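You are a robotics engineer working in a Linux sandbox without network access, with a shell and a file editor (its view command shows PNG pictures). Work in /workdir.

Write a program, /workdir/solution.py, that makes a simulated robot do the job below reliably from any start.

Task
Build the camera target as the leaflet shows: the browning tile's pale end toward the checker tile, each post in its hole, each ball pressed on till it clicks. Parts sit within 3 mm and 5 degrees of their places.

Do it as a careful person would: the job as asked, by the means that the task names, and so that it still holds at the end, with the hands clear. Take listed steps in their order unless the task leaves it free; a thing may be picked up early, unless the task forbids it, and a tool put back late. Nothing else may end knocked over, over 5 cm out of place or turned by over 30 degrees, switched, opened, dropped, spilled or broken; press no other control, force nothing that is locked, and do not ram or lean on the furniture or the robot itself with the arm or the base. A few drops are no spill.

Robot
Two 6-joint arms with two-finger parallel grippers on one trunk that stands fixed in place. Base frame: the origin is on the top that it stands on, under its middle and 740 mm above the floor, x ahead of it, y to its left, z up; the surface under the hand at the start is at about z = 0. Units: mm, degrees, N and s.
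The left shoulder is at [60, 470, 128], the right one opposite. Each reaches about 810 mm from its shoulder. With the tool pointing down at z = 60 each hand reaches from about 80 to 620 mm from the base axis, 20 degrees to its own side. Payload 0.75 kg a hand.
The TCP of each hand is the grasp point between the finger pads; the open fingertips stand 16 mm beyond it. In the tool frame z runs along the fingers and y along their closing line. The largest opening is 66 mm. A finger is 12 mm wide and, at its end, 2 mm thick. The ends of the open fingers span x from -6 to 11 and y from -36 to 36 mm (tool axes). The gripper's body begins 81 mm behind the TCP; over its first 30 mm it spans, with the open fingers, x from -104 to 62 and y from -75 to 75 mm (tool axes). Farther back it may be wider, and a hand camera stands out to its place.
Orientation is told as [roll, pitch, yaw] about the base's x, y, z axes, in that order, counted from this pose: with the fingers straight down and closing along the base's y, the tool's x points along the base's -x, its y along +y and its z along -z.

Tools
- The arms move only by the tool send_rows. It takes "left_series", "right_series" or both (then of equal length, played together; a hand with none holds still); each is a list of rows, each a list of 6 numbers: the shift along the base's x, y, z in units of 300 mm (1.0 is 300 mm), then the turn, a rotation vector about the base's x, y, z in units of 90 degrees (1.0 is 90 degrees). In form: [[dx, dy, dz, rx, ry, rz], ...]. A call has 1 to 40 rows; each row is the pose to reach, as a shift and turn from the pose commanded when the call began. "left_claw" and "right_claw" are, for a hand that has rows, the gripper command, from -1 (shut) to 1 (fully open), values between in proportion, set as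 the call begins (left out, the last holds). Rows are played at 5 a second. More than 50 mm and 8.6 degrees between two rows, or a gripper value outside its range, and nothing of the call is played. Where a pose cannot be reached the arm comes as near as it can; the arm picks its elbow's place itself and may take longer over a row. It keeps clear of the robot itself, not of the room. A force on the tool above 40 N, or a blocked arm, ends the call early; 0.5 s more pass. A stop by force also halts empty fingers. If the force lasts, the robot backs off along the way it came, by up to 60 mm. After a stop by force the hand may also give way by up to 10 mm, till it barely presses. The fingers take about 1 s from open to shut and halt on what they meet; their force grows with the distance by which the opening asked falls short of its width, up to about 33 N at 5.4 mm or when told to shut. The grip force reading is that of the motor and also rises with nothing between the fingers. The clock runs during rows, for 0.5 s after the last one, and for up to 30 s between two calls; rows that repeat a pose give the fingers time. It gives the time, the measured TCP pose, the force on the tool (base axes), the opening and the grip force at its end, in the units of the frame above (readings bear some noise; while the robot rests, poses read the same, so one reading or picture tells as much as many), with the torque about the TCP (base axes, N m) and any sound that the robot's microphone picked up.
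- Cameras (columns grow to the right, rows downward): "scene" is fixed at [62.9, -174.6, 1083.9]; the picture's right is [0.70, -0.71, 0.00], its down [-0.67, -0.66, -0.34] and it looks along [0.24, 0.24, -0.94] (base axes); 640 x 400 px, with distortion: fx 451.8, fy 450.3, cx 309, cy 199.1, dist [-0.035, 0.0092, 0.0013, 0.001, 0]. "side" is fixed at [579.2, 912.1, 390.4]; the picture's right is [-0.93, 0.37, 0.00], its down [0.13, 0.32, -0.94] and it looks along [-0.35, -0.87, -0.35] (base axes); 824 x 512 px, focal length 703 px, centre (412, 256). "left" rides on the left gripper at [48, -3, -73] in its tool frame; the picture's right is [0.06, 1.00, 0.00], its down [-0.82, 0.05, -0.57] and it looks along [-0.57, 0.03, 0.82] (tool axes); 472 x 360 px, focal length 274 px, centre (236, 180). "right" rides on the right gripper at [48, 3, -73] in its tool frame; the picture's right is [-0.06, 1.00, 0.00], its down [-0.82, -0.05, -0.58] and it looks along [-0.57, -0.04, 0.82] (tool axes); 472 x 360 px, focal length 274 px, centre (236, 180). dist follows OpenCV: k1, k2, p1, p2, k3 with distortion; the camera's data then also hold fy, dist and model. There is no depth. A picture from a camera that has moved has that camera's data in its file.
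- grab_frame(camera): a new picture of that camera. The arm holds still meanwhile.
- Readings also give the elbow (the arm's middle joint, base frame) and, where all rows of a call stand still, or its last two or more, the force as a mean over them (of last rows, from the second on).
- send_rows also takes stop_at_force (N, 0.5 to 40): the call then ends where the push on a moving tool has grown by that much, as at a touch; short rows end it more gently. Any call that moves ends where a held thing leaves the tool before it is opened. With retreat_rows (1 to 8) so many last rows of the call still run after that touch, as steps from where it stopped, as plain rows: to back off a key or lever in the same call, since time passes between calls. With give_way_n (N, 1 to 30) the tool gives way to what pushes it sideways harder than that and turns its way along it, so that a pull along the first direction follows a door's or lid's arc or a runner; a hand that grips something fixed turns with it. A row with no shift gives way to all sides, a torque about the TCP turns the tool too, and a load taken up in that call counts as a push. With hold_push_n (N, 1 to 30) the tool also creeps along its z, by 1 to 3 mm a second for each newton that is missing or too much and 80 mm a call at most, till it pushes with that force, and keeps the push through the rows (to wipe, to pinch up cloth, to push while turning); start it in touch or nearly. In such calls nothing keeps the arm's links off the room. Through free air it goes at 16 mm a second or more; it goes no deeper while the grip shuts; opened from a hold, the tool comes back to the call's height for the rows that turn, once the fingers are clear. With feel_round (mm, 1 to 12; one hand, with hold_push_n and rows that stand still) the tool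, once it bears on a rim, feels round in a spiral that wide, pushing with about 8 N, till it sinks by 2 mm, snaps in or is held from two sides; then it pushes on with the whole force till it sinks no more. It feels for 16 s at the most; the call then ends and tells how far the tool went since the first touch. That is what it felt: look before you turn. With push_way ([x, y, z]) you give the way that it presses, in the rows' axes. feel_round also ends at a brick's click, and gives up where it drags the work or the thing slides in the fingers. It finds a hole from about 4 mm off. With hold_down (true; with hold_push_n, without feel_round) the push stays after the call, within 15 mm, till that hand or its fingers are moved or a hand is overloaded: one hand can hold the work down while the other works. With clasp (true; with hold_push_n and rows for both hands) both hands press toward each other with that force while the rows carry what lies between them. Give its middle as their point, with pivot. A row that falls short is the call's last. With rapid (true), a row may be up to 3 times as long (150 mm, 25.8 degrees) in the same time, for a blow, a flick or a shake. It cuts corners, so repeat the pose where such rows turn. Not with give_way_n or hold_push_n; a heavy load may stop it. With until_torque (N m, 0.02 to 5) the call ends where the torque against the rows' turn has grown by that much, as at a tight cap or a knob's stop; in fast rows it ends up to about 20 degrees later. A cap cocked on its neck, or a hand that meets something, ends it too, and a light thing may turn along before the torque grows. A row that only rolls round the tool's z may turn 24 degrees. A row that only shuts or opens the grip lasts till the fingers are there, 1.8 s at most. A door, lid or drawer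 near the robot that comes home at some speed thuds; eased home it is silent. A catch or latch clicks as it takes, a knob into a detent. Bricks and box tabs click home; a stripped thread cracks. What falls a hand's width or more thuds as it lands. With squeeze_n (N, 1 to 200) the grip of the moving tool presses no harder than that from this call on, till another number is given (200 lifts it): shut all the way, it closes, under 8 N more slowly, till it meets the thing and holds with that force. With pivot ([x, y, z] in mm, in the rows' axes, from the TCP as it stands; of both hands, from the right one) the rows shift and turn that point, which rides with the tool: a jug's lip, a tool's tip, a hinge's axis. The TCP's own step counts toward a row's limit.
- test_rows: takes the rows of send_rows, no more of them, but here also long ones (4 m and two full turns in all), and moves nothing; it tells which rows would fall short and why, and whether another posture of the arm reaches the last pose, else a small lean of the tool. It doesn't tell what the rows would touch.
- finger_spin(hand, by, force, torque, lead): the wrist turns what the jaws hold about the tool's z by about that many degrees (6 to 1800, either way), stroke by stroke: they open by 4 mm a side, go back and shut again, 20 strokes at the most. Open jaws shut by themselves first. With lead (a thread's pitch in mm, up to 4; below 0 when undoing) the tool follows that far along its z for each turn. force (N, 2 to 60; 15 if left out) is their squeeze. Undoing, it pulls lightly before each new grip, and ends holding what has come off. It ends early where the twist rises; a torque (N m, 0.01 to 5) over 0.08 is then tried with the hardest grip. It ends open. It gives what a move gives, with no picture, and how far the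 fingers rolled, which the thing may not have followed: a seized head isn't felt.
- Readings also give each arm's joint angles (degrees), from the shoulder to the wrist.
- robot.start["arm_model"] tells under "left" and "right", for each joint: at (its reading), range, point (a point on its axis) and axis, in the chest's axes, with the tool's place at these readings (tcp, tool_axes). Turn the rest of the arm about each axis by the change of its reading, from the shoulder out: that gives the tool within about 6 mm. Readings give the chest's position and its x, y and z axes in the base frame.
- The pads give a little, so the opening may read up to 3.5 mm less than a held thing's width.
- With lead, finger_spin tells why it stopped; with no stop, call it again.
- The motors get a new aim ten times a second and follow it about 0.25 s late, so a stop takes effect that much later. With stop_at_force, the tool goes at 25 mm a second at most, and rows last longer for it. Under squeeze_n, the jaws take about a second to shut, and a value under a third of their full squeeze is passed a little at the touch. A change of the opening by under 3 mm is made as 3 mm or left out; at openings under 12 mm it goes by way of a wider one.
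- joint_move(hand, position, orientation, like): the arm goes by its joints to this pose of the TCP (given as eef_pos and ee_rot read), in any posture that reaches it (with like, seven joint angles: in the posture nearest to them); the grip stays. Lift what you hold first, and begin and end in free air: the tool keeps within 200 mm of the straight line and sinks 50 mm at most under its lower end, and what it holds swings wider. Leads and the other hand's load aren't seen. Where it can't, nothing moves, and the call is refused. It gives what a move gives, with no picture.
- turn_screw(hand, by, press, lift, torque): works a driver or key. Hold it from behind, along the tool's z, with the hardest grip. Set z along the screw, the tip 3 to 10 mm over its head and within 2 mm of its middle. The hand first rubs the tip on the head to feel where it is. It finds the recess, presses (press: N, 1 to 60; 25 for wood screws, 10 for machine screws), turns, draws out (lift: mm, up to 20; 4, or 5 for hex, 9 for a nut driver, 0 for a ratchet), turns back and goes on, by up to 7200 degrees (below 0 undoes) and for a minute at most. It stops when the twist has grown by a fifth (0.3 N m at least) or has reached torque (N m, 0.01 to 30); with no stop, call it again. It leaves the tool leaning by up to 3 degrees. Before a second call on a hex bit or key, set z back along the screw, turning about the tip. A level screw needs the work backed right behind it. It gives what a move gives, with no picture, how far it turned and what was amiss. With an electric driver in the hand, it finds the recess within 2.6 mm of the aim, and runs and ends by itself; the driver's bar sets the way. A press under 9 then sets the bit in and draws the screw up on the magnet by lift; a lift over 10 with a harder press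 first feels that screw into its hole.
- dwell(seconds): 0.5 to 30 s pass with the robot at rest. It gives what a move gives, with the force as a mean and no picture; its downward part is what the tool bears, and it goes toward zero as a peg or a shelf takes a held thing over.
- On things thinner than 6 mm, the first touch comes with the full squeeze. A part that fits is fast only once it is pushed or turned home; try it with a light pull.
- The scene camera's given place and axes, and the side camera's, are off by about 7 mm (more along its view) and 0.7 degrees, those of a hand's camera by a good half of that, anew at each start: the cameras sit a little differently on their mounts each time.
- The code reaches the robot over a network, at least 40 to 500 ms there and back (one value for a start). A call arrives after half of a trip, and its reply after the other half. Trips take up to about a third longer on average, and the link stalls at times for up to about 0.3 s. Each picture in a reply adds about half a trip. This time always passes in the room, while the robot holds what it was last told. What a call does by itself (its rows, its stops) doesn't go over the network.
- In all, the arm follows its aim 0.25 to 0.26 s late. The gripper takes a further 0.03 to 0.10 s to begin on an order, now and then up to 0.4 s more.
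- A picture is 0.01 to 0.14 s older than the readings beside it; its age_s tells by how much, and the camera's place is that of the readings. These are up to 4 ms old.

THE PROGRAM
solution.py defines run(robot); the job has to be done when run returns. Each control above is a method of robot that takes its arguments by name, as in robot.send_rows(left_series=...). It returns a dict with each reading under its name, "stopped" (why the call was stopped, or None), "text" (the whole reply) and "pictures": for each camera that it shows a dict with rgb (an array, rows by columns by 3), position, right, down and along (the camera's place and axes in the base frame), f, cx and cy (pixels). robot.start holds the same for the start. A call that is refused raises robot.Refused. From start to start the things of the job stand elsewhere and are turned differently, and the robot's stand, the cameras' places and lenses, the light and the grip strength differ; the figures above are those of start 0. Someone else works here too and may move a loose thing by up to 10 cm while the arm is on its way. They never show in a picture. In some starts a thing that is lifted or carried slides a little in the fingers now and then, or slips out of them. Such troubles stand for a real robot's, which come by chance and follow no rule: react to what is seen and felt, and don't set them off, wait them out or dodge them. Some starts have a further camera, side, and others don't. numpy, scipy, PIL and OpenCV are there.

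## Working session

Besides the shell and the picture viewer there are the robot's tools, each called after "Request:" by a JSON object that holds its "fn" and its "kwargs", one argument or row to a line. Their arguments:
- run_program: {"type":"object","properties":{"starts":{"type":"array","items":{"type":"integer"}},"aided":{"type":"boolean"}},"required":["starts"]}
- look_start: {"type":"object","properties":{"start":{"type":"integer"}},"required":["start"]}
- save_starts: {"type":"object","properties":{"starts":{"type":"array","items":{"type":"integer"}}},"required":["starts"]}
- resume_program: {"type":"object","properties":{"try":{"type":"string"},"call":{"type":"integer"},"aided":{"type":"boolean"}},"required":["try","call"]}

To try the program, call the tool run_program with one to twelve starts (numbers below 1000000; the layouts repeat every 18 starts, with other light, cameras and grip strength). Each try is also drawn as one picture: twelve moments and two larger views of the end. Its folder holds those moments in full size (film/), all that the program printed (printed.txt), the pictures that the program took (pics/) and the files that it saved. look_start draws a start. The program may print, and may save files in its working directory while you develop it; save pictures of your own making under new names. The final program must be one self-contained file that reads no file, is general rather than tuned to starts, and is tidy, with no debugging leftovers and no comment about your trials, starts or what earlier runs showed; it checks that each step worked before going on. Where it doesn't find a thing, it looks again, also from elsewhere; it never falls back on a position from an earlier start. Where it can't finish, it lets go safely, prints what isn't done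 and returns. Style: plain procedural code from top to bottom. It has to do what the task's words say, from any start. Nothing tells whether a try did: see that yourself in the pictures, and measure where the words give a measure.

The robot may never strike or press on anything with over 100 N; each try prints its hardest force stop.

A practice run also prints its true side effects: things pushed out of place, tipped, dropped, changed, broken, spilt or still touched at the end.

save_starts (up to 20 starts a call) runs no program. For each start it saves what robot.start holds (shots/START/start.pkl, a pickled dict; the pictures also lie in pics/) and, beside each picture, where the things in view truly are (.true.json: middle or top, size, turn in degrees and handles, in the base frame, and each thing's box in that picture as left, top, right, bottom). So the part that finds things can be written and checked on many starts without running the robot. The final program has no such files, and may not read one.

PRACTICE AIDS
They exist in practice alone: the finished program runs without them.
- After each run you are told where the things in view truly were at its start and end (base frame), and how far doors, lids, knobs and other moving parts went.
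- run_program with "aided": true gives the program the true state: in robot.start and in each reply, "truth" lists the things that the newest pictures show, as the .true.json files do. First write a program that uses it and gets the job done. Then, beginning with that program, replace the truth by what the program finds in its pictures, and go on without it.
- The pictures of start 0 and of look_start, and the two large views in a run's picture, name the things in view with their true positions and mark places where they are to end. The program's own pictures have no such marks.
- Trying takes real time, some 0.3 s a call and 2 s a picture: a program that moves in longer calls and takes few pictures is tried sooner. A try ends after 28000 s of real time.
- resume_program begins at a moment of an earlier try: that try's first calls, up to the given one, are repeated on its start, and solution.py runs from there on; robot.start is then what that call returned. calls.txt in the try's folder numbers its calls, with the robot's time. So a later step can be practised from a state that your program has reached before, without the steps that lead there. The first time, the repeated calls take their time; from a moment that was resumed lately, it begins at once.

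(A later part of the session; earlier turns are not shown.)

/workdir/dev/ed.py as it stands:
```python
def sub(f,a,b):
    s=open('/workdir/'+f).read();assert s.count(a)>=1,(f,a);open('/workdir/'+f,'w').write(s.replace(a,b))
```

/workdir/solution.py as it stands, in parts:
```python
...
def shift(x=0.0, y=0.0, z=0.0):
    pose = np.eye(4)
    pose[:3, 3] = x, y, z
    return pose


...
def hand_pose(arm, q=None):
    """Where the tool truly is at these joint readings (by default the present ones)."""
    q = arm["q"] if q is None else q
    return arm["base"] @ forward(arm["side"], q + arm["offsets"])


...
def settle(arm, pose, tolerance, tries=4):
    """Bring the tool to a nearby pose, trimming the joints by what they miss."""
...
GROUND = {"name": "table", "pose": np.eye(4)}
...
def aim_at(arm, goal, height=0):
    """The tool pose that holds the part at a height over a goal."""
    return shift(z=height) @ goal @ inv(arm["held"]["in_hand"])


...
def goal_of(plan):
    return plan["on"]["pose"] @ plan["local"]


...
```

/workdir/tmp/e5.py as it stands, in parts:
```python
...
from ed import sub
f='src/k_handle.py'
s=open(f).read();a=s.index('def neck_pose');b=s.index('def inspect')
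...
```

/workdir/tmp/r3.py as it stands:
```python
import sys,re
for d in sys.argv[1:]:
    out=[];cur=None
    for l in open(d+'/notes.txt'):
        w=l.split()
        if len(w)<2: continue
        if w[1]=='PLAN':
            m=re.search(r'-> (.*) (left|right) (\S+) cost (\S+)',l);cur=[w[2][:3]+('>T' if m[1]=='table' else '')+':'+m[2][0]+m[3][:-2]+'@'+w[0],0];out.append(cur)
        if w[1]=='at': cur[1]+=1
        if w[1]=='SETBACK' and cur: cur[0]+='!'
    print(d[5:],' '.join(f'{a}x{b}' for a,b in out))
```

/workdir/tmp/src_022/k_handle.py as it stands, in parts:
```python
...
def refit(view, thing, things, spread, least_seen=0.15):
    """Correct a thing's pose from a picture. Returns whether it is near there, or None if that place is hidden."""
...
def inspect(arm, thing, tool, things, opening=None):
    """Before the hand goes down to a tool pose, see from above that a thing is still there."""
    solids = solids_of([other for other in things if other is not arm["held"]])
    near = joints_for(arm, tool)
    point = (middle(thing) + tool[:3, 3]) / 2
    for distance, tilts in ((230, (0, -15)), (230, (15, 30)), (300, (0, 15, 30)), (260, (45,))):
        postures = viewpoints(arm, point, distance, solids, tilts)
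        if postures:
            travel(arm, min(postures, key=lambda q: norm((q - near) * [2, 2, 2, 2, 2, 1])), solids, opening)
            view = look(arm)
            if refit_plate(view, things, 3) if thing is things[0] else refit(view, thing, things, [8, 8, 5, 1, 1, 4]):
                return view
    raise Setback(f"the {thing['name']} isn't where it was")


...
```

```bash
cd /workdir; cat src/f_calib.py src/g_things.py src/h_find.py
```

```text
# ---------------------------------------------------------------- survey and calibration

def survey(arm, aside):
    """Pictures of all of the table on the arm's side, from bearings that are turned aside by some degrees."""
    views = []
    for radius, height, tilt, bearings in ((175, 320, -12, (-30, 10, 50, 90)),
                                           (400, 300, 5, range(86, -21, -21))):
        for bearing in bearings:
            pose = (shoulder(arm["side"]) @ turn("z", arm["side"] * (bearing - aside))
                    @ shift(radius, 0, height - 128) @ facing(0, tilt))
            travel(arm, joints_for(arm, pose), UNEXPLORED, None if arm["held"] else FULL_OPENING)
            views.append(look(arm))
    travel(arm, PARKED, UNEXPLORED)
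    return views


def learn_camera(arm, views):
    """Take the table's colour, and the camera's place on the hand from the fingers' outline."""
    arm["table"] = np.median([view["rgb"][:100, 100:-100] for view in views], axis=(0, 1, 2))
    fingers = (lambda eye: finger_outline(arm["gap"]), GREY, 0.05)
    fits = [fit(view, np.eye(4), fingers, inv(arm["mount"]), [5, 5, 5, 0.5, 0.5, 0.5],
                None, (30, 20, 10, 4, 2, 2)) for view in views]
    fits = sorted(fits, key=lambda result: -result["match"])[:5]
    steps = [difference(arm["mount"], inv(result["pose"])) for result in fits]
    arm["camera"] = nudge(arm["mount"], np.median(steps, axis=0))


def level(pose, height):
    return shift(*pose[:2, 3], height) @ turn("z", heading(pose[:2, 0]))


def in_view(view, point):
    pixel = project(view, apply(inv(camera_pose(view)), point))
    return bool(np.all((pixel > 0) & (pixel < view["rgb"].shape[1::-1])))


def spot_plate(view, guess=None):
    """Fit the plate in one picture, even if the camera's pose is rough; None if it isn't there."""
    camera, mask = camera_pose(view), finger_mask(view)
    poses = [guess] if guess is not None else search_map(
        top_view([dict(view, mask=mask)], PLATE_HEIGHT), "plate", rest_pose("plate"), range(0, 360, 4), 4)
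    fits = [fit(view, camera, SHAPES["plate"], pose, [15, 15, 15, 3, 3, 3], mask, (12, 8, 4, 2, 2))
            for pose in poses]
    best = max(fits, key=lambda result: result["match"] * result["seen"])
    if best["match"] > 0.65 and best["seen"] > 0.4:
        return dict(best, q=view["q"], camera=camera)
    return spot_plate(view) if guess is not None else None


def first_sight(views):
    """The plate's rough pose, from the pictures that show most dark ground."""
    def darkness(view):
        dark = top_view([dict(view, mask=finger_mask(view))], PLATE_HEIGHT).mean(axis=2) < 0.5
        return cv2.erode(cv2.dilate(np.uint8(dark), np.ones((10, 10))), np.ones((30, 30))).sum()

    for view in sorted(views, key=darkness, reverse=True):
        seen = spot_plate(view)
        if seen:
            return level(seen["pose"], PLATE_HEIGHT)
    raise Setback("the plate isn't seen")


def disagreement(arm, seen, plate):
    """How far a sighting of the plate is from what the arm's model expects."""
    camera = hand_pose(arm, seen["q"]) @ arm["camera"]
    return difference(seen["pose"], seen["camera"] @ inv(camera) @ plate)


def solve_arm(arm, sightings, camera):
    """Fit base, joint offsets and camera to sightings of the plate. Returns the plate's pose."""
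    spread = np.r_[6, 6, 6, 0.5, 0.5, 1, 1, 1, 2.5, 2.5, 2.5, 0.3, 0.3, 0.6, 0.5, 0.5, 0.5, 50, 50, 10]
    floor = np.diag(np.repeat([0.5, 0.1], 3) ** 2)
    weights = [inv(np.linalg.cholesky(4 * inv(seen["information"]) + floor)) for seen in sightings]
    pivot, tips, plate = shoulder(arm["side"]), shift(3, 0, 16), level(sightings[-1]["pose"], PLATE_HEIGHT)

    def take(x):
        arm["base"] = nudge(pivot, np.r_[x[:5], 0]) @ inv(pivot)
        arm["offsets"] = x[5:11]
        arm["camera"] = nudge(tips, x[11:17]) @ inv(tips) @ camera
        return nudge(plate, np.r_[x[17:19], 0, 0, 0, x[19]])

    def errors(x):
        pose = take(x)
        misses = [weight @ disagreement(arm, seen, pose) for seen, weight in zip(sightings, weights)]
        return np.r_[np.ravel(misses), x / spread]

    return take(least_squares(errors, np.zeros(20), x_scale=spread, loss="soft_l1", f_scale=2).x)


def calibrate(arm, views, plate):
    """Look at the plate from well-spread postures and fit the arm's model to what is seen."""
    camera = arm["camera"]
    sightings = list(filter(None, [spot_plate(view, plate) for view in views if in_view(view, plate[:3, 3])]))
    postures = [q for distance in (240, 300)
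                for q in viewpoints(arm, plate[:3, 3], distance, UNEXPLORED, (-15, 0, 15, 30))]
    postures = postures or [view["q"] for view in views]
    taken = [seen["q"] for seen in sightings] + [arm["q"]]
    for _ in range(5):
        taken.append(max(postures, key=lambda q: norm((q - taken) * [2, 2, 2, 2, 2, 0.7], axis=1).min()))
    for q in sorted(taken[-5:], key=lambda q: q[5]):
        if sightings:
            plate = solve_arm(arm, sightings, camera)
        travel(arm, q, UNEXPLORED)
        sightings += filter(None, [spot_plate(look(arm), plate)])
    travel(arm, PARKED, UNEXPLORED)
    while len(sightings) >= 4:
        plate = solve_arm(arm, sightings, camera)
        misses = [norm(disagreement(arm, seen, plate)[:3]) for seen in sightings]
        note("calibrated", np.round(misses, 1))
        if max(misses) < 8:
            return plate
        del sightings[np.argmax(misses)]
    raise Setback("too few sightings of the plate agree to calibrate on it")


def get_bearings(arms, surveys):
    """Calibrate both arms on the plate and bring them into one frame. Returns the plate."""
    for arm, views in zip(arms, surveys):
        arm.update(base=np.eye(4), offsets=np.zeros(6))
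        learn_camera(arm, views)
    guess = first_sight(sum(surveys, []))
    poses = [calibrate(arm, views, guess) for arm, views in zip(arms, surveys)]
    plate = nudge(poses[0], difference(*poses) / 2)
    for arm, pose in zip(arms, poses):
        arm["base"] = plate @ inv(pose) @ arm["base"]
    return {"name": "plate", "pose": plate}


# ---------------------------------------------------------------- things
# A thing is a dict with a name and a pose. A part that is in its place also has "on",
# the plate or post that bears it, and "local", its pose there. The plate comes first.

def bodies(name):
    """A thing's bulk as rounded boxes: half sizes in x and y, radius, lowest and highest z."""
    if name in HOLES:
        return [(0, 0, *cylinder) for cylinder in post_cylinders(name)]
    if name in TILE_HALF:
        return [(*TILE_HALF[name], 0, -TILE_HEIGHT, 0)]
    return {"ball": [(0, 0, BALL_RADIUS, -BALL_RADIUS, BALL_RADIUS), (0, 0, NECK_RADIUS, -NECK_END, 0)],
            "plate": [(*PLATE_HALF, 0, -PLATE_HEIGHT, RIM_HEIGHT)],
            "block": [(*BLOCK_HALF, 0, -TOPS["block"], 0)],
            "strip": [(*STRIP_HALF, 0, -TOPS["strip"], 0), (STRIP_HALF[0] - 15, 3, 0, 0, 5)]}[name]


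@cache
def body_points(half_x, half_y, radius, low, high):
    if not radius:
        return block_points((-half_x, -half_y, low), (half_x, half_y, high), 17)
    return np.vstack([circle((0, 0, z), radius, 12)[:, :3]
                      for z in np.linspace(low, high, int((high - low) / 20) + 2)])


def thing_points(thing):
    return np.vstack([body_points(*body) for body in bodies(thing["name"])])


def middle(thing):
    return apply(thing["pose"], thing_points(thing).mean(axis=0))


def covers(thing, points):
    """Whether points lie over or under a thing that is a box."""
    return (abs(apply(inv(thing["pose"]), points)[..., :2]) < bodies(thing["name"])[0][:2]).all(axis=-1)


def among(thing, things):
    return any(thing is other for other in things)


def in_place(things):
    return [thing for thing in things if "on" in thing]


def lacking(things):
    """The names of the parts that aren't among the things."""
    names = [thing["name"] for thing in things]
    return [name for name in PARTS for _ in range(COUNTS[name] - names.count(name))]


def seats(name, things):
    """The places for a part, the lowest first, each as what is to bear the part and its pose there."""
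    if name in POCKETS:
        return [(things[0], shift(*POCKETS[name], TILE_HEIGHT))]
    if name in HOLES:
        return [(things[0], shift(*HOLES[name]))]
    posts = [post for post in in_place(things) if post["name"] in HOLES and name == "ball"]
    return [(post, shift(z=SHAFT_TOP[post["name"]] + NECK_END))
            for post in sorted(posts, key=lambda post: SHAFT_TOP[post["name"]])
            if not any(thing.get("on") is post for thing in things)]


BOARD = shift(0, -102) @ turn("x", -30)  # the leaflet's slanted face, in its x and z


def solids_of(things):
    """The table and the things as solids; a post that stands loose gets a wider berth."""
    solids = [TABLE]
    for thing in things:
        if thing["name"] == "leaflet":
            solids += [solid(thing["pose"] @ BOARD, 210, 0, 5, 0, 312, 8),
                       solid(shift(thing["pose"][0, 3] + 125), 0, 2000, 20, 0, 900, 8)]
            continue
        loose = "on" not in thing and thing["name"] != "plate"
        solids += [solid(thing["pose"], *body, 2 * loose + 3 * (loose and thing["name"] in HOLES))
                   for body in bodies(thing["name"])]
    return np.array(solids)


def carry_along(things):
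    """Let the parts that are in their places follow the plate."""
    for thing in in_place(things):
        thing["pose"] = thing["on"]["pose"] @ thing["local"]


def floors_at(point, things):
    """The heights of the table and of what else could bear a part at a point."""
    return [0] + [TOPS[thing["name"]] for thing in things
                  if thing["name"] in ("plate", "block", "strip") and covers(thing, point)]


def keep_above_floor(things):
    """Raise the loose parts that the pictures have put a little into what bears them."""
    for thing in things:
        if thing["name"] in PARTS and "on" not in thing:
            lowest = apply(thing["pose"], thing_points(thing))[:, 2].min()
            rises = [floor - lowest for floor in floors_at(middle(thing), things) if floor - lowest < 6]
            thing["pose"] = shift(z=max([0] + rises)) @ thing["pose"]


def rest_pose(name, lying=False):
    """A thing's pose on the table at the origin; a post may stand on its pin or lie."""
    if name in TOPS:
        return shift(z=TOPS[name])
    if not lying:
        return shift(z=PIN_LENGTH if name in HOLES else NECK_END)
    slope = heading((SHAFT_TOP[name] - FLANGE_HEIGHT, FLANGE_RADIUS - SHAFT_RADIUS))
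    return shift(z=FLANGE_RADIUS) @ turn("y", 90 + slope)


# ---------------------------------------------------------------- finding things

def hidden(view, things, target=None):
    """The pixels where the fingers, or parts in front of the target, hide the view."""
    mask, arm = finger_mask(view), view["arm"]
    to_camera = inv(camera_pose(view))
    farthest = apply(to_camera @ target["pose"], thing_points(target))[:, 2].max() if target else np.inf
    for thing in things:
        if thing is not target and thing["name"] in PARTS:
            pose = inv(arm["camera"]) @ thing["in_hand"] if thing is view["held"] else to_camera @ thing["pose"]
            for body in bodies(thing["name"]):
                points = apply(pose, body_points(*body))
                if 5 < points[:, 2].min() < farthest:
                    cover(view, mask, points, 3)
    return mask


def find_leaflet(views):
    """The leaflet by its three dark drawings and the bare paper round them; None if it isn't seen."""
    dark = [(x + 36 * u + 7.3 * v, z - 17 * v - 8.3 * u)
            for x, z in ((-135, 197), (0, 62)) for u in (-1, -0.3, 0.3, 1) for v in (-1, 1)]
    dark += [(x, z) for x in (80, 134, 187) for z in (37, 72, 108)]
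    bright = [(120, 292), (190, 280), (-130, 255), (0, 245), (-190, 60), (-75, 30), (0, 130), (130, 20),
              (-150, 155), (-200, 235), (-80, 240), (-190, 160), (40, 105), (-20, 25), (200, 120), (66, 40)]
    pattern = apply(BOARD, np.insert(dark + bright, 1, 0, axis=1))
    best = np.array([580, 0, -90])
    for reach, step in (((150, 500, 10), (12, 12, 10)), ((15, 15, 9), (3, 3, 1.5))):
        x, y, yaws = (np.arange(b - r, b + r + 1, s) for b, r, s in zip(best, reach, step))
        spots = np.array([(i, j, 0) for i in x for j in y])
        scores = []
        for yaw in yaws:
            grey = colours_at(views, spots[:, None] + apply(turn("z", yaw), pattern)).mean(axis=2)
            grey = np.nan_to_num(grey, nan=0.7).clip(0.35, 1)
            scores.append(grey[:, len(dark):].mean(axis=1) - grey[:, :len(dark)].mean(axis=1))
        which, spot = np.unravel_index(np.argmax(scores), np.shape(scores))
        best = np.r_[spots[spot, :2], yaws[which]]
    note("leaflet", np.max(scores))
    return {"name": "leaflet", "pose": shift(*best[:2]) @ turn("z", best[2])} if np.max(scores) > 0.3 else None


def evidence(view, name, result, mask):
    """How well a fit is borne out by the edges and, for a plain thing, by its colour ending there."""
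    if name not in COLOURS:
        return result["match"]
    camera, pose = camera_pose(view), result["pose"]
    outline = SHAPES[name][0](apply(inv(pose), camera[:3, 3]))
    points = [outline[:, :3] + inward * outline[:, 6:] for inward in (-5, 4.5, 9)]
    pixels = project(view, apply(inv(camera) @ pose, points))
    clear = sample(1 - mask, pixels, cv2.BORDER_CONSTANT).all(axis=0)
    outer, inner, core = likeness(sample(view["rgb"], pixels) / view["arm"]["table"], COLOURS[name])
    agree = np.minimum(inner, core) > np.maximum(outer, 0.15)
    return (result["match"] + (agree & clear).sum() / max(clear.sum(), 1)) / 2


def verify(views, thing, things):
    """Fit a thing in the pictures that show it best. Returns how well they bear it out, from 0 to 1."""
    name, pose, fits = thing["name"], thing["pose"], []
    spread, floor = np.array([8, 8, 4, 2, 2, 6]), np.diag(np.repeat([1.5, 0.3], 3) ** 2)
    for view in sorted(views, key=lambda view: norm((camera_pose(view) - pose)[:3, 3])):
        if len(fits) < 4 and in_view(view, pose[:3, 3]):
            mask = view["mask"] | hidden(view, things, thing)
            result = fit(view, camera_pose(view), SHAPES[name], pose, spread, mask, (6, 3, 2, 2))
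            if result["seen"] > (0.2 if name == "plate" else 0.5):
                fits.append(dict(result, match=evidence(view, name, result, mask)))
    good = [result for result in fits if result["match"] > 0.55]
    if good:
        weights = [inv(2 * inv(result["information"]) + floor) for result in good]
        pulls = [weight @ difference(pose, result["pose"]) for weight, result in zip(weights, good)]
        thing["pose"] = nudge(pose, np.linalg.solve(sum(weights), sum(pulls)))
    note("verify", thing, fits)
    return np.mean(sorted([0.5] + [result["match"] for result in fits])[-2:]) if fits else 0


def guesses(colours, name, things):
    """The poses that the map suggests for a thing, on the table or on what lies there."""
    yaws = range(0, 360 if name in ("plate", "browning tile") else 180, 4) if name in TOPS else [0]
    poses = search_map(colours, name, rest_pose(name), yaws, 20 if name == "ball" else 3)
    if name in HOLES:
        poses += search_map(colours, name, rest_pose(name, lying=True), range(0, 360, 6), 3)
    for pose in poses:
        floor = max(floors_at(pose[:3, 3], things)) if name in PARTS else 0
        yield shift(z=floor) @ pose
        if name in HOLES and floor > PIN_LENGTH and lean(pose) < 1:
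            yield shift(z=floor - PIN_LENGTH) @ pose  # with its pin in a hole


def find_plate(views, things):
    """Find the plate again, with all that is on it."""
    plate, found = things[0], []
    for pose in [plate["pose"], *guesses(top_view(views, PLATE_HEIGHT), "plate", things)]:
        plate["pose"] = pose
        carry_along(things)
        found.append((verify(views, plate, things), plate["pose"]))
    score, pose = max(found, key=lambda pair: pair[0])
    plate["pose"] = level(pose if score > 0.55 else found[0][1], PLATE_HEIGHT)
    carry_along(things)
    if score <= 0.55:
        raise Setback("the plate isn't seen")


def take_stock(views, known):
    """All things as the pictures of a survey show them. What was known serves as further guesses."""
    held = [thing for thing in known if any(view["held"] is thing for view in views)]
    for view in views:
        view["mask"] = hidden(view, [view["held"]] if view["held"] else [])
    leaflet = find_leaflet(views)
    if not leaflet:
        raise Setback("the leaflet isn't seen")
    things = [known[0], leaflet] + in_place(known)
    for view in views:
        paper = apply(inv(camera_pose(view)) @ leaflet["pose"] @ BOARD, block_points((-210, 0, 0), (210, 0, 310), 30))
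        if (paper[:, 2] > 30).any():
            cover(view, view["mask"], paper[paper[:, 2] > 30])
    find_plate(views, things)
    colours = top_view(views, 15, things[0])
    for name in ("block", "strip", *PARTS):
        placed = [thing for thing in things if thing["name"] == name]
        poses = [thing["pose"] for thing in known if thing["name"] == name and "on" not in thing]
        poses += [support["pose"] @ local for support, local in seats(name, things)]
        loose = [{"name": name, "pose": pose} for pose in [*poses, *guesses(colours, name, things)]]
        # A part that went into its place counts as there unless it is clearly seen elsewhere.
        scores = [max(verify(views, thing, things) + 0.2, 0.7) for thing in placed]
        carry_along(things)
        scores += [verify(views, thing, things) for thing in loose]
        things = [thing for thing in things if thing["name"] != name]
        chosen = [thing for thing in held if thing["name"] == name]
        for score, thing in sorted(zip(scores, placed + loose), key=lambda pair: -pair[0]):
            parts = [other for other in things + chosen if other["name"] in PARTS and not among(other, held)]
            free = "on" in thing or all(norm(middle(thing) - middle(other)) > 18 for other in parts)
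            note("candidate", thing, score, free)
            if score > 0.6 and free and len(chosen) < COUNTS.get(name, 1):
                chosen.append(thing)
        things += chosen
    return things
```

```bash
cd /workdir; cat src/j_plan.py src/m_main.py; cat dev/final.py dev/mk.sh
```

```text
# ---------------------------------------------------------------- planning
# A job is a part, what it is to go on, and its pose there. A way to hold a part is
# a cost, an arm, the tool's pose in the part's frame and the open fingers' slack.

GROUND = {"name": "table", "pose": np.eye(4)}
PAD = np.array([3.5, 0, 9])  # where a round part is held, in the tool's frame


def opening_for(name, grasp, slack=0):
    """A part's width between the fingers at a grasp, with some slack."""
    if name in TILE_HALF:
        half = TILE_HALF[name][1]
    elif name in HOLES:
        half = SHAFT_RADIUS if apply(grasp, PAD)[2] > 10 else FLANGE_RADIUS
    else:
        half = BALL_RADIUS
    return min(2 * half + slack, FULL_OPENING)


@cache
def grasps_of(name):
    """The grasps of a part, as pairs of a cost and the tool's pose in the part's frame."""
    if name in TILE_HALF:
        return [(abs(tilt) / 10,
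                 shift(z=5 * abs(np.sin(np.radians(tilt))) - 9) @ facing(azimuth, tilt) @ shift(-3.5, 0, -16))
                for tilt in (0, 15, -15, 30, -30) for azimuth in (0, 180)]
    pad = shift(*-PAD)
    if name == "ball":
        return [(abs(tilt) / 10, facing(0, tilt) @ pad) for tilt in (0, 15, -15, 30, 45, -45, 65, -65)]
    grasps, flange = [], solid(np.eye(4), *bodies(name)[0], 3)[None]
    for tilt in (0, 15, 30, 45, 60, 75, 95, 115, 135, -45, -60, -75, -95, -115, -135):
        tool, cost = facing(0, tilt) @ pad, min(abs(tilt - 20) / 20, 3) + 2 * (tilt < 0)
        hand = apply(tool, hand_points(2 * SHAFT_RADIUS))
        lowest = max(20, SHAFT_TOP[name] + STUD_LENGTH - 50 / max(np.cos(np.radians(tilt)), 0.1))
        heights = [z for z in np.arange(lowest, SHAFT_TOP[name] - 7, 8) if clearance(hand + [0, 0, z], flange) > 0]
        grasps += [(cost + z / 25, shift(z=z) @ tool) for z in heights[:5:2]]
        if abs(tilt) > 60:
            grasps.append((8, shift(z=FLANGE_HEIGHT / 2) @ tool))
    return grasps


def ways_to_hold(arms, thing):
    for arm in arms:
        if arm["held"] is thing:
            return [(0, arm, inv(thing["in_hand"]), 0)]
    grasps = sorted(grasps_of(thing["name"]), key=lambda pair: pair[0])
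    return [(cost + extra, arm, grasp, slack)
            for extra, slack in ((0, 24), (15, 10)) for cost, grasp in grasps for arm in arms]


def spins_of(name):
    """The turns about a part's z axis that leave it looking the same."""
    degrees = {"checker tile": [0, 180], "browning tile": [0]}.get(name, range(0, 360, 15))
    return [turn("z", angle) for angle in degrees]


def strain(q):
    """A cost that grows as a posture gets stretched, twisted or near a limit."""
    if joint_room(q) < 0:
        return np.inf
    return 12 / (joint_room(q) + 2) + abs(q[3]) / 40 + abs(q[5]) / 200 + (max(90 - q[2], 0) / 35) ** 2


def crowding(arm, tool, points, solids):
    """A cost that grows as the hand comes near things at a tool pose and on the way there."""
    q, spare = joints_for(arm, tool), 20
    if clearance(apply(tool, points), solids[:2]) < -1:
        return np.inf
    for pose in (tool, tool @ shift(z=-25), tool @ shift(z=-50), shift(z=35) @ tool):
        passed = joints_for(arm, pose)
        spare = min(spare, room_at(arm, passed, points, solids[2:]))
        if spare < 0 or joint_room(passed) < 0 or abs(passed - q).max() > 40:
            return np.inf
    return 20 / (spare + 2) - 20 / 22


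def best_spin(way, name, pose, solids, slack, budget=np.inf):
    """The cheapest turn of a grasp about a part at a pose, as cost and spin (None if none will do)."""
    arm, grasp = way[1:3]
    points = hand_points(opening_for(name, grasp, slack))
    tools = [(spin, pose @ spin @ grasp) for spin in spins_of(name)]
    options = [(strain(joints_for(arm, tool)) + 40 * max(abs(tool[2, 1]) - 0.14, 0), spin, tool)
               for spin, tool in tools if abs(tool[2, 1]) < 0.4]
    best = budget, None
    for cost, spin, tool in sorted(options, key=lambda option: option[0]):
        if cost < best[0]:
            cost += crowding(arm, tool, points, solids)
        if cost < best[0]:
            best = cost, spin
    return best


def plan_move(ways, job, things):
    """The cheapest way to do a job with one grasp; None if there is none."""
    thing, support, local = job
    name, goal, plan, budget = thing["name"], support["pose"] @ local, None, np.inf
    others = [other for other in things if other is not thing]
    solids = solids_of(others)
    loose = [other for other in others if other["name"] in PARTS and "on" not in other]
    if clearance(apply(goal, thing_points(thing)), solids_of(loose)[1:]) < 0:
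        return None
    for way in ways:
        cost, arm, grasp, slack = way
        taking, take = 0, np.eye(4)
        if arm["held"] is not thing:
            taking, take = best_spin(way, name, thing["pose"], solids, slack, budget - cost)
        if take is None:
            continue
        giving, give = best_spin(way, name, goal, solids, 12, budget - cost - taking)
        if give is not None:
            budget = cost + taking + giving
            plan = {"cost": budget, "arm": arm, "thing": thing, "grasp": take @ grasp,
                    "opening": opening_for(name, grasp, slack),
                    "on": support, "local": local @ give @ inv(take)}
    return plan


def free_places(thing, things):
    """Poses in which a part could rest on the bare table, those nearest the plate first."""
    name, points = thing["name"], thing_points(thing)
    solids = np.vstack([solids_of([other for other in things if other is not thing])[1:], ROBOT])
    spots = [(x, y) for x in range(120, 501, 45) for y in range(-380, 441, 45)]
    spots.sort(key=lambda spot: norm(spot - things[0]["pose"][:2, 3]) + 0.5 * abs(spot[1]))
    for index, spot in enumerate(spots):
        for yaw in [0] if name == "ball" else range(20 * index % 60, 360, 60):
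            pose = shift(*spot) @ turn("z", yaw) @ rest_pose(name, name in HOLES)
            if clearance(apply(pose, points), solids) > 25:
                yield pose


def plan_relay(ways, job, things):
    """A move to a place on the table from where the job can be done with a new grasp."""
    (takers, givers), (thing, support, local) = ways, job
    others = [other for other in things if other is not thing]
    solids, name, plans = solids_of(others), thing["name"], []
    takers = [way for way in takers
              if way[1]["held"] or best_spin(way, name, thing["pose"], solids, way[3])[1] is not None]
    givers = [way for way in givers if best_spin(way, name, support["pose"] @ local, solids, 12)[1] is not None]
    for pose in free_places(thing, things) if takers and givers else ():
        first = plan_move(takers, (thing, GROUND, pose), things)
        second = first and plan_move(givers, ({"name": name, "pose": pose}, support, local), others)
        if second:
            plans.append(dict(first, cost=first["cost"] + second["cost"]))
        if len(plans) == 8:
            break
    return min(plans, key=lambda plan: plan["cost"], default=None)


def plan_set_down(arms, thing, things):
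    """A move to any free place on the table; a post that can't be laid down is stood up."""
    ways, name = ways_to_hold(arms, thing), thing["name"]
    for standing in (False, True):
        for pose in islice(free_places(thing, things), 150):
            pose = shift(*pose[:2, 3]) @ rest_pose(name) if standing else pose
            plan = plan_move(ways, (thing, GROUND, pose), things)
            if plan:
                return plan
    return None


def open_jobs(things):
    """The jobs that are left in each of the leaflet's steps, the lowest first."""
    return [[(thing, *spot) for name in step for spot in seats(name, things)
             for thing in things if thing["name"] == name and "on" not in thing]
            for step in (POCKETS, sorted(HOLES, key=SHAFT_TOP.get), ["ball"])]


def next_plan(arms, things):
    """The next move: a part straight to its place if possible, else by way of the table."""
    keep_above_floor(things)
    held = next((arm["held"] for arm in arms if arm["held"]), None)
    if any(arm["held"] and arm["tries"] > 1 for arm in arms):
        return plan_set_down(arms, held, things)
    for jobs in open_jobs(things):
        if held and jobs and not any(job[0] is held for job in jobs):
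            break
        jobs = [job for job in jobs if not held or job[0] is held]
        for job in jobs:
            # A ball that has fallen over is stood on its neck first, which makes the neck's way exact.
            fallen = job[0]["name"] == "ball" and lean(job[0]["pose"]) > 30
            plan = not fallen and plan_move(ways_to_hold(arms, job[0]), job, things)
            if plan:
                return plan
        for job in jobs:
            fresh = ways_to_hold(arms, {"name": job[0]["name"]})
            plan = plan_relay((ways_to_hold(arms, job[0]), fresh), job, things)
            if plan:
                return plan
    return held and plan_set_down(arms, held, things)


# ---------------------------------------------------------------- the job

def build(arms, things):
    """Move parts till none is left that can be moved to its place."""
    last = None
    for _ in range(30):
        plan = next_plan(arms, things)
        if last and not (plan and plan["arm"] is last):
            travel(last, PARKED, solids_of(things))
        if not plan:
            return
        last = plan["arm"]
        note("plan", plan)
        if not last["held"]:
            pick(plan, things)
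        if held_as_planned(plan):
            place(plan, things)
    raise Setback("the parts have been moved too often")


def withdraw(arm):
    """After a setback: open fingers that hold nothing, lift the hand straight up and park it."""
    for _ in range(3):
        try:
            if arm["held"] and not holds(arm, arm["held"]["name"], inv(arm["held"]["in_hand"])):
                arm["held"] = None
            if not arm["held"]:
                grip(arm, min(arm["gap"] + 12, FULL_OPENING))
            follow(arm, between(arm["side"], arm["q"], raised(arm, arm["q"], 260), 25, 6))
            travel(arm, PARKED, UNEXPLORED)
            return home(arm)
        except (Setback, arm["robot"].Refused) as setback:
            print("Setback:", setback)


def give_up(arms, things):
    """Set down what is still held and tell what isn't done."""
    for arm in arms:
        if arm["held"]:
            try:
                plan = plan_set_down(arms, arm["held"], things)
                if plan:
                    place(plan, things)
            except (Setback, arm["robot"].Refused) as setback:
                print("Setback:", setback)
            withdraw(arm)
    print("Not in place:", ", ".join(lacking(in_place(things))) or "nothing, but the last check is missing")


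def run(robot):
    arms, things = [start_arm(robot, hand) for hand in SIDES], []
    for attempt in range(18):
        try:
            surveys = [survey(arm, 7 * (attempt % 3)) for arm in arms]
            things = take_stock(sum(surveys, []), things or [get_bearings(arms, surveys)])
            note("stock", things)
            if not lacking(in_place(things)):
                print("The camera target is built.")
                return
            # Parts that aren't found are looked for from other bearings before the work goes on.
            if not lacking(things) or attempt % 3 == 2:
                build(arms, things)
        except (Setback, robot.Refused) as setback:
            print("Setback:", setback)
            note("SETBACK", setback)
            for arm in arms:
                withdraw(arm)
    give_up(arms, things)
"""build the tidy solution.py from src (strips note lines) and lint it"""
import glob,re,ast,sys
text=''.join(open(f).read() for f in sorted(glob.glob('/workdir/src/[a-z]_*.py')))
text=''.join(l for l in text.splitlines(True) if not re.match(r'\s*note\(',l))
tree=ast.parse(text)
for i,l in enumerate(text.splitlines(),1):
    if len(l)>120: print('long',i,len(l),l.strip()[:70])
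    if l.rstrip()!=l: print('trailing',i)
names=[n.id for n in ast.walk(tree) if isinstance(n,ast.Name) and isinstance(n.ctx,ast.Load)]
top=[n.name for n in tree.body if isinstance(n,(ast.FunctionDef,ast.ClassDef))]+[t.id for n in tree.body if isinstance(n,ast.Assign) for tt in n.targets for t in ast.walk(tt) if isinstance(t,ast.Name)]+[a.asname or a.name for n in tree.body if isinstance(n,(ast.Import,ast.ImportFrom)) for a in n.names]
print('unused top',[t for t in top if t not in names and t!='run'])
import builtins
for f in tree.body:
    if isinstance(f,ast.FunctionDef):
        st={n.id for n in ast.walk(f) if isinstance(n,ast.Name) and isinstance(n.ctx,ast.Store)}|{a.arg for n in ast.walk(f) if isinstance(n,ast.arguments) for a in n.args}|{n.name for n in ast.walk(f) if isinstance(n,(ast.FunctionDef,ast.ExceptHandler)) and n is not f and n.name}
        ld={n.id for n in ast.walk(f) if isinstance(n,ast.Name) and isinstance(n.ctx,ast.Load)}
        if st-ld-{'_'}: print('unused in',f.name,st-ld-{'_'})
        und=ld-st-set(top)-set(dir(builtins))
        if und: print('UNDEFINED in',f.name,und)
        sh=st&set(top)
        if sh: print('shadows in',f.name,sh)
print(len(text.splitlines()),'lines')
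if len(sys.argv)>1: open(sys.argv[1],'w').write(text)
#!/bin/bash
# usage: mk.sh [footer]  -> solution.py ; always refreshes dev/sol.py
cd /workdir; cat src/[a-z]_*.py > dev/sol.py
if [ -n "$1" ]; then cat dev/sol.py "$@" > solution.py; fi
```

```bash
cd /workdir; python - <<'E'
import sys;sys.path.insert(0,'dev')
from ed import sub
sub('src/k_handle.py','refit(view, thing, things, [8, 8, 5, 1, 1, 4])','refit(view, thing, things, [8, 8, 1, 1, 1, 4])')
E
grep -n "8, 8, 1, 1" src/k_handle.py; dev/mk.sh dev/log.py dev/x6.py; python dev/final.py
```

```text
60:            if refit_plate(view, things, 3) if thing is things[0] else refit(view, thing, things, [8, 8, 1, 1, 1, 4]):
unused top []
unused in checker_outline {'eye'}
unused in browning_outline {'eye'}
unused in learn_camera {'eye'}
1579 lines
```

```bash
cd /workdir; cat dev/x6.py dev/x7.py; python tmp/r3.py runs/022_start* | cut -c1-220
```

```text
NOTES=open('notes.txt','w')
def say(*a): print(robot_.n,*a,file=NOTES,flush=True)
def note(k,*a):
    if k in('refit','held'):
        t,r=a;say('  ',k,t['name'][:5],'m%.2f s%.2f'%(r['match'],r['seen']),difference(t['pose'],r['pose']));LOG.append(dict(k='fit',n=robot_.n,what=k,name=t['name'],prior=t['pose'].copy(),res=r))
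    elif k=='gap': say('   gap',a[0]['gap'])
    elif k=='plan':
        p=a[0];say('PLAN',p['thing']['name'],p['thing']['pose'][:3,3],'->',p['on']['name'],p['arm']['hand'],180-lean(p['grasp']).round(),'cost %.1f'%p['cost'],robot_.clock)
    elif k=='verify': a[0]['dbg']=[round(float(f['match']),2) for f in a[1]]
    elif k=='candidate':
        if a[1]>.55: say('   cand',a[0]['name'],a[0]['pose'][:3,3],round(lean(a[0]['pose'])),'on'*('on' in a[0]),'%.2f'%a[1],a[2],a[0].get('dbg'))
    elif k=='stock':
        say('STOCK','lacking',lacking(a[0]),'placed',len(in_place(a[0])));LOG.append(dict(k='stock',n=robot_.n,things=[dict(name=t['name'],pose=t['pose'].copy(),on='on' in t) for t in a[0]]))
        if lacking(a[0]): print('lacking',robot_.n,lacking(a[0]))
    elif k=='SETBACK': say(k,*a);print('  at',robot_.n)
    else: say('  ',k,*a)
_run=run
def job(robot):
    global robot_;robot_=robot
    _run(robot)
run=wrap(job)

# fault injection: drop parts on purpose (development only)
_send=send
FAULT=dict(rng=None,picks=0,plan={},left=None)
_pick=pick
def pick(plan,things):
    F=FAULT
    if F['rng'] is None:
        F['rng']=np.random.default_rng(int(abs(robot_.start['left_eef_pos'][0])*1000+np.asarray(robot_.start['pictures']['left']['rgb']).sum())%2**31)
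        r=F['rng'];F['plan']={'tile':[int(r.integers(2))],'post':[int(r.integers(5))],'ball':[int(r.integers(2)),3+int(r.integers(2))]};F['n']={'tile':0,'post':0,'ball':0}
    kind=plan['thing']['name'].split()[-1]
    F['left']=int(F['rng'].choice([2,3,5,7,9,12,16,22,28])) if F['n'][kind] in F['plan'][kind] else None
    _pick(plan,things)
    if plan['arm']['held']: F['n'][kind]+=1
def send(arm,aims,opening=None):
    F=FAULT
    if arm['held'] and F['left'] is not None and opening is None:
        if len(aims)>F['left']:
            k=F['left'];F['left']=None;name=arm['held']['name'];kind=name.split()[-1]
            F['plan'][kind]=[n for n in F['plan'][kind] if n>F['n'][kind]]
            if k: _send(arm,aims[:k])
            _send(arm,[arm['aim']]*3,min(arm['gap']+8,66));_send(arm,[arm['aim']]*5,0)
            say('DROP',name,hand_pose(arm)[:3,3]);print('DROP',robot_.n,name,hand_pose(arm)[:3,3])
            raise Setback('injected drop')
        F['left']-=len(aims)
    return _send(arm,aims,opening)
022_start108 che:l15@66x1 bro:r15@96x1 pur:l0@126x1 yel:l0@151x1 gre:l0@176x1 blu:l15@202x1 red:l60@232x1 bal:l15@260x1 bal:r45@289!x0 bal:r45@343!x0 bal:r45@397x1 bal:r15@427x1 bal:r30@457x1 bal:l15@487x1
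022_start109 bro:r0@66x1 che>T:r0@92x0 che:l15@113x1 pur:l0@138x1 yel:l0@163x1 blu:l15@189x1 red:l95@215x1 gre>T:l115@243x0 gre:r60@267x1 bal:l15@299x1 bal:l30@332x1 bal:r15@366x1 bal:l0@396x1 bal:l0@428x1
022_start110 che:r0@66x1 bro:r0@95!x0 bro:r0@154x1 pur:l30@182x1 yel:l15@212x1 gre:r15@240x1 blu:l30@268x1 red:l60@299x1 bal:r0@327x2 bal:r0@367x1 bal:r0@398x1 bal:r0@433x1 bal:r30@466x1
022_start111 che:r15@66x2 bro:r0@100x1 pur:l30@129x1 yel:l15@155x1 gre:l30@180x1 blu:l15@206x1 red:l60@231x1 bal:r0@260!x0 bal:r0@314x1 bal:l0@345x1 bal:r0@375x1 bal:l30@406x1 bal:r45@436x1
022_start112 che:r15@66x1 bro:r0@94x1 pur:l30@122x1 yel:l15@152x1 gre:r30@183x1 blu:r15@212x1 red:l75@240x1 bal:r0@271x1 bal:l15@301x1 bal:r0@332x1 bal:r15@363x1 bal:r45@392x1
022_start113 che:r0@66x1 bro>T:r0@97!x0 bro>T:r0@153x0 bro:l0@175x1 pur:l15@202x1 yel:l15@230x1 gre:l15@260x1 blu:l0@285x1 red:l60@312x1 bal:l15@345x1 bal:r15@381x1 bal:l30@413x1 bal:r30@443x1 bal:r15@474x1
022_start121 che:r0@66x1 bro:r15@92x1 yel:l15@121x1 gre:l30@150x3 blu:l15@195x1 red:l75@222x1 pur>T:l115@253x0 pur:l60@275x1 bal:r0@304x1 bal:r15@338x1 bal:r0@367x1 bal:r0@395x1 bal:r30@424x1
022_start122 che:r0@66x1 bro:r0@94x1 pur:l15@126x1 yel:l15@154x1 gre:l15@181x1 blu:l15@209x1 red:l60@239x1 bal:r0@271x1 bal:r0@302x1 bal:r15@333x2 bal:l0@371x1 bal:r15@402x1
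022_start125 che:r0@66x3 bro:r0@109x1 pur:l30@137x1 yel:l30@166x1 gre:r30@197x1 blu:l30@226x1 red:l75@253x1 bal:r0@282x1 bal:r15@312x1 bal:r0@345x1 bal:r15@377x1 bal:l15@410x1
022_start139 che:r0@66x2 bro:r0@104x1 yel:l15@129x1 gre:l30@157x1 blu:l15@183x1 red:l75@209x1 pur>T:l115@238x0 pur:l60@257x1 bal:r0@287x1 bal:r15@319!x0 bal:r15@373x1 bal:r0@402x1 bal:r0@435x2 bal:r30@469x1
022_start143 che:r0@66x2 bro:r0@99!x0 bro:r0@161x1 pur:l30@189x3 yel:l30@233x1 gre:r30@263x1 blu:l30@293x1 red:l75@324x1 bal:r0@352x1 bal:r15@381x1 bal:r0@411x1 bal:r0@442x1 bal:r30@473x2
022_start157 che:r0@66x1 bro:r15@92x1 yel:l15@120x1 gre:l30@147x1 blu:l15@175x1 red:l75@203x1 pur>T:l115@233x0 pur:l60@253x1 bal:r0@282x1 bal:l15@315x1 bal:r0@345x1 bal:r0@376x1 bal:r30@408!x0 bal:r30@462x1
```

```bash
cd /workdir; cat > dev/x8.py <<'E'

# fault injection: aim beside the place for some grips (development only)
_line_up=line_up;_pick=pick;CNT={'tile':0,'post':0,'ball':0}
BAD={'tile':{1:7},'post':{3:8},'ball':{1:5,5:5}}
def pick(plan,things):
    _pick(plan,things)
    if plan['arm']['held']: CNT[plan['thing']['name'].split()[-1]]+=1
def line_up(plan,things,height,aside=(0,0)):
    k=plan['thing']['name'].split()[-1];b=BAD[k].get(CNT[k],0)
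    if b and plan['on'] is not GROUND:
        th=plan['arm']['held']
        _line_up(plan,things,height,aside)
        # pretend that the part sits elsewhere in the fingers
        R=(hand_pose(plan['arm']))[:3,:3];d=R.T@np.array([b*.7,b*.7,0])
        th['in_hand']=shift(*d)@th['in_hand'];TRUE[0]=d
        settle(plan['arm'],shift(*aside)@aim_at(plan['arm'],goal_of(plan),height),0.7+height/40)
    else: _line_up(plan,things,height,aside)
TRUE=[None]
_refit_held=refit_held
def refit_held(view,spread):
    if TRUE[0] is not None: view['held']['in_hand']=shift(*-TRUE[0])@view['held']['in_hand'];TRUE[0]=None
    return _refit_held(view,spread)
E
dev/mk.sh dev/log.py dev/x6.py dev/x8.py; python -c "import ast;ast.parse(open('solution.py').read())"; tail -5 dev/log.py
```

```text
        try: job(spy)
        except Exception: traceback.print_exc()
        print('cpu %.0f' % (time.process_time() - t))
        pickle.dump(LOG, open('log.pkl', 'wb'))
    return run
```

Request:
{"fn": "run_program", "kwargs": {
  "starts": [114,115,116,117],
  "aided": true
}}

```text
start 114: the program ran to its end; ended at 2049 s after 1415 calls; force stops 0; side effects: none; picture: runs/023_start114/film.png
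truly, at the start (base frame, mm): target plate middle [296.0, -21.0, 13.0], turned -88.0 degrees; checker tile middle [320.0, -238.0, 8.0], turned 43.0 degrees; browning tile middle [38.0, -125.0, 8.0], turned -5.0 degrees; red post middle [149.0, 343.0, 13.0], turned 86.0 degrees; blue post middle [345.0, 140.0, 51.0], turned 147.0 degrees; green post middle [157.0, 228.0, 44.0], turned 30.0 degrees; yellow post middle [410.0, 178.0, 36.0], turned 154.0 degrees; purple post middle [160.0, 114.0, 29.0], turned 14.0 degrees; marker ball middle [330.0, -467.0, 14.0], turned -52.0 degrees; marker ball middle [338.0, -380.0, 14.0], turned -98.0 degrees; marker ball middle [271.0, -330.0, 14.0], turned 145.0 degrees; marker ball middle [307.0, -520.0, 14.0], turned 36.0 degrees; marker ball middle [130.0, -80.0, 14.0], turned -51.0 degrees; post block middle [250.0, 280.0, 10.0], turned -90.0 degrees; leaflet middle [506.0, -280.0, 133.0], turned -89.0 degrees; peg strip middle [200.0, -300.0, 7.0], turned -90.0 degrees
truly, at the end (base frame, mm): target plate middle [296.0, -21.0, 13.0], turned -88.0 degrees; checker tile middle [244.0, 35.0, 30.0], turned 92.0 degrees; browning tile middle [248.0, -71.0, 30.0], turned -88.0 degrees; red post middle [355.0, 71.0, 67.0], turned -43.0 degrees; blue post middle [359.0, -49.0, 59.0], turned 126.0 degrees; green post middle [361.0, -109.0, 52.0], turned -91.0 degrees; yellow post middle [307.0, 9.0, 44.0], turned 172.0 degrees; purple post middle [311.0, -111.0, 37.0], turned -1.0 degrees; marker ball middle [361.0, -109.0, 101.0], turned -49.0 degrees; marker ball middle [307.0, 9.0, 86.0], turned -81.0 degrees; marker ball middle [355.0, 71.0, 131.0], turned -155.0 degrees; marker ball middle [359.0, -49.0, 116.0],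 turned 98.0 degrees; marker ball middle [311.0, -111.0, 72.0], turned -76.0 degrees; leaflet middle [506.0, -280.0, 133.0], turned -89.0 degrees; post block middle [250.0, 280.0, 10.0], turned -90.0 degrees; peg strip middle [200.0, -300.0, 7.0], turned -90.0 degrees
Setback: the checker tile won't go into its place
  at 178
Setback: the checker tile won't go into its place
  at 329
Setback: the green post won't go into its place
  at 655
Setback: the green post won't go into its place
  at 859
Setback: the ball won't go into its place
  at 1227
Setback: the ball isn't where it was
  at 1291
The camera target is built.
cpu 304

start 115: the program ran to its end; ended at 1807 s after 1285 calls; force stops 0; side effects: none; picture: runs/023_start115/film.png
truly, at the start (base frame, mm): target plate middle [384.0, 88.0, 13.0], turned -85.0 degrees; checker tile middle [453.0, -116.0, 8.0], turned 68.0 degrees; browning tile middle [452.0, -201.0, 8.0], turned 1.0 degrees; red post middle [296.0, 577.0, 13.0], turned -66.0 degrees; blue post middle [132.0, 239.0, 51.0], turned 155.0 degrees; green post middle [446.0, 406.0, 44.0], turned 132.0 degrees; yellow post middle [276.0, 359.0, 36.0], turned 117.0 degrees; purple post middle [267.0, 290.0, 29.0], turned 58.0 degrees; marker ball middle [486.0, -348.0, 14.0], turned -165.0 degrees; marker ball middle [340.0, -360.0, 14.0], turned -2.0 degrees; marker ball middle [236.0, -168.0, 14.0], turned 60.0 degrees; marker ball middle [226.0, -100.0, 14.0], turned 90.0 degrees; marker ball middle [104.0, -311.0, 14.0], turned 132.0 degrees; peg strip middle [300.0, -200.0, 7.0], turned -90.0 degrees; post block middle [350.0, 380.0, 10.0], turned -90.0 degrees; leaflet middle [624.0, -184.0, 133.0], turned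 -90.0 degrees
truly, at the end (base frame, mm): target plate middle [383.0, 87.0, 13.0], turned -84.0 degrees; checker tile middle [327.0, 140.0, 30.0], turned 96.0 degrees; browning tile middle [338.0, 35.0, 30.0], turned -84.0 degrees; red post middle [436.0, 182.0, 67.0], turned -49.0 degrees; blue post middle [448.0, 63.0, 59.0], turned -170.0 degrees; green post middle [453.0, 3.0, 52.0], turned 52.0 degrees; yellow post middle [392.0, 118.0, 44.0], turned 122.0 degrees; purple post middle [403.0, -2.0, 37.0], turned -71.0 degrees; marker ball middle [436.0, 182.0, 131.0], turned 141.0 degrees; marker ball middle [448.0, 63.0, 116.0], turned 122.0 degrees; marker ball middle [453.0, 3.0, 101.0], turned -69.0 degrees; marker ball middle [403.0, -2.0, 72.0], turned 64.0 degrees; marker ball middle [392.0, 118.0, 86.0], turned -88.0 degrees; post block middle [350.0, 380.0, 10.0], turned -90.0 degrees; peg strip middle [300.0, -200.0, 7.0], turned -90.0 degrees
Setback: the checker tile won't go into its place
  at 183
STOP 220 stopped in row 4 (right hand): the held thing left the tool; the commanded pose is now the measured one
HEARD 220 thud
Setback: the right arm stopped: stopped in row 4 (right hand): the held thing left the tool; the commanded pose is now the measured one
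  at 220
STOP 282 stopped in row 5 (right hand): the held thing left the tool; the commanded pose is now the measured one
Setback: the right arm stopped: stopped in row 5 (right hand): the held thing left the tool; the commanded pose is now the measured one
  at 282
Setback: the green post won't go into its place
  at 616
Setback: the green post has slid in the fingers
  at 669
Setback: the ball won't go into its place
  at 883
Setback: the ball won't go into its place
  at 1097
The camera target is built.
cpu 306

start 116: the program ran to its end; ended at 1990 s after 1357 calls; force stops 0; side effects: none; picture: runs/023_start116/film.png
truly, at the start (base frame, mm): target plate middle [333.0, -7.0, 13.0], turned 5.0 degrees; checker tile middle [411.0, -182.0, 8.0], turned 12.0 degrees; browning tile middle [445.0, -407.0, 8.0], turned -74.0 degrees; red post middle [495.0, 296.0, 13.0], turned -16.0 degrees; blue post middle [338.0, 178.0, 51.0], turned 18.0 degrees; green post middle [248.0, 287.0, 44.0], turned 178.0 degrees; yellow post middle [277.0, 129.0, 36.0], turned 22.0 degrees; purple post middle [373.0, 526.0, 29.0], turned -86.0 degrees; marker ball middle [379.0, -290.0, 14.0], turned 120.0 degrees; marker ball middle [292.0, -261.0, 22.0], turned 6.0 degrees; marker ball middle [220.0, -310.0, 14.0], turned 156.0 degrees; marker ball middle [377.0, -362.0, 14.0], turned 114.0 degrees; marker ball middle [188.0, -397.0, 14.0], turned -24.0 degrees; peg strip middle [300.0, -250.0, 7.0], turned -90.0 degrees; post block middle [350.0, 330.0, 10.0], turned -90.0 degrees; leaflet middle [627.0, -173.0, 133.0], turned -90.0 degrees
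truly, at the end (base frame, mm): target plate middle [333.0, -7.0, 13.0], turned 5.0 degrees; checker tile middle [279.0, -62.0, 30.0], turned -175.0 degrees; browning tile middle [385.0, -53.0, 30.0], turned 5.0 degrees; red post middle [238.0, 47.0, 67.0], turned 126.0 degrees; blue post middle [357.0, 57.0, 59.0], turned 12.0 degrees; green post middle [418.0, 62.0, 52.0], turned 165.0 degrees; yellow post middle [302.0, 3.0, 44.0], turned 9.0 degrees; purple post middle [421.0, 13.0, 37.0], turned -149.0 degrees; marker ball middle [357.0, 57.0, 116.0], turned 50.0 degrees; marker ball middle [421.0, 13.0, 72.0], turned -55.0 degrees; marker ball middle [418.0, 62.0, 101.0], turned 50.0 degrees; marker ball middle [238.0, 47.0, 131.0], turned 38.0 degrees; marker ball middle [302.0, 3.0, 86.0], turned -124.0 degrees; post block middle [350.0, 330.0, 10.0], turned -90.0 degrees; peg strip middle [300.0, -250.0, 7.0], turned -90.0 degrees
Setback: the checker tile won't go into its place
  at 168
Setback: the checker tile won't go into its place
  at 309
Setback: the green post won't go into its place
  at 612
Setback: the green post won't go into its place
  at 768
Setback: the ball won't go into its place
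  at 974
Setback: the ball won't go into its place
  at 1192
The camera target is built.
cpu 289

start 117: the program ran to its end; ended at 2532 s after 1599 calls; force stops 1, the hardest at 50 N; side effects: none; picture: runs/023_start117/film.png
truly, at the start (base frame, mm): target plate middle [353.0, 167.0, 13.0], turned -90.0 degrees; checker tile middle [212.0, -79.0, 8.0], turned -72.0 degrees; browning tile middle [194.0, -304.0, 8.0], turned 24.0 degrees; red post middle [269.0, 448.0, 13.0], turned -3.0 degrees; blue post middle [502.0, 459.0, 51.0], turned -81.0 degrees; green post middle [299.0, 617.0, 44.0], turned -57.0 degrees; yellow post middle [454.0, 369.0, 36.0], turned -16.0 degrees; purple post middle [454.0, 527.0, 29.0], turned 122.0 degrees; marker ball middle [176.0, -202.0, 14.0], turned 117.0 degrees; marker ball middle [163.0, 151.0, 14.0], turned 131.0 degrees; marker ball middle [389.0, 14.0, 14.0], turned -113.0 degrees; marker ball middle [434.0, -48.0, 14.0], turned 112.0 degrees; marker ball middle [415.0, -198.0, 14.0], turned 97.0 degrees; post block middle [350.0, 430.0, 10.0], turned -90.0 degrees; peg strip middle [300.0, -150.0, 7.0], turned -90.0 degrees; leaflet middle [608.0, -128.0, 133.0], turned -89.0 degrees
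truly, at the end (base frame, mm): target plate middle [353.0, 167.0, 13.0], turned -90.0 degrees; checker tile middle [266.0, 438.0, 8.0], turned -68.0 degrees; browning tile middle [303.0, 119.0, 30.0], turned -90.0 degrees; red post middle [414.0, 257.0, 67.0], turned -60.0 degrees; blue post middle [414.0, 137.0, 59.0], turned -120.0 degrees; green post middle [415.0, 77.0, 52.0], turned -90.0 degrees; yellow post middle [364.0, 197.0, 44.0], turned -46.0 degrees; purple post middle [365.0, 77.0, 37.0], turned 68.0 degrees; marker ball middle [365.0, 77.0, 72.0], turned -93.0 degrees; marker ball middle [414.0, 257.0, 131.0], turned 176.0 degrees; marker ball middle [415.0, 77.0, 101.0], turned 127.0 degrees; marker ball middle [364.0, 197.0, 86.0], turned 23.0 degrees; marker ball middle [414.0, 137.0, 116.0], turned -143.0 degrees; post block middle [350.0, 430.0, 10.0], turned -90.0 degrees
Setback: the checker tile won't go into its place
  at 150
STOP 178 stopped in row 7 (left hand): the held thing left the tool; the commanded pose is now the measured one
HEARD 178 thud
Setback: the left arm stopped: stopped in row 7 (left hand): the held thing left the tool; the commanded pose is now the measured one
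  at 178
lacking 228 ['checker tile']
Setback: the green post won't go into its place
  at 441
lacking 490 ['checker tile']
lacking 532 ['checker tile']
lacking 574 ['checker tile']
Setback: the green post won't go into its place
  at 713
lacking 762 ['checker tile']
lacking 804 ['checker tile']
lacking 846 ['checker tile']
STOP 913 stopped in row 4 (left hand): the force on the tool passed its limit at 50 N (the readings are from after the 
Setback: the left arm stopped: stopped in row 4 (left hand): the force on the tool passed its limit at 50 N (the readings are from after the stop); the commanded pose is now the measured one
  at 913
lacking 963 ['checker tile']
lacking 1005 ['checker tile']
lacking 1047 ['checker tile']
Setback: the plate isn't where it was
  at 1064
lacking 1113 ['checker tile']
lacking 1155 ['checker tile']
lacking 1197 ['checker tile']
Setback: the ball won't go into its place
  at 1281
lacking 1330 ['checker tile']
lacking 1372 ['checker tile']
lacking 1414 ['checker tile']
Not in place: checker tile
cpu 531
```

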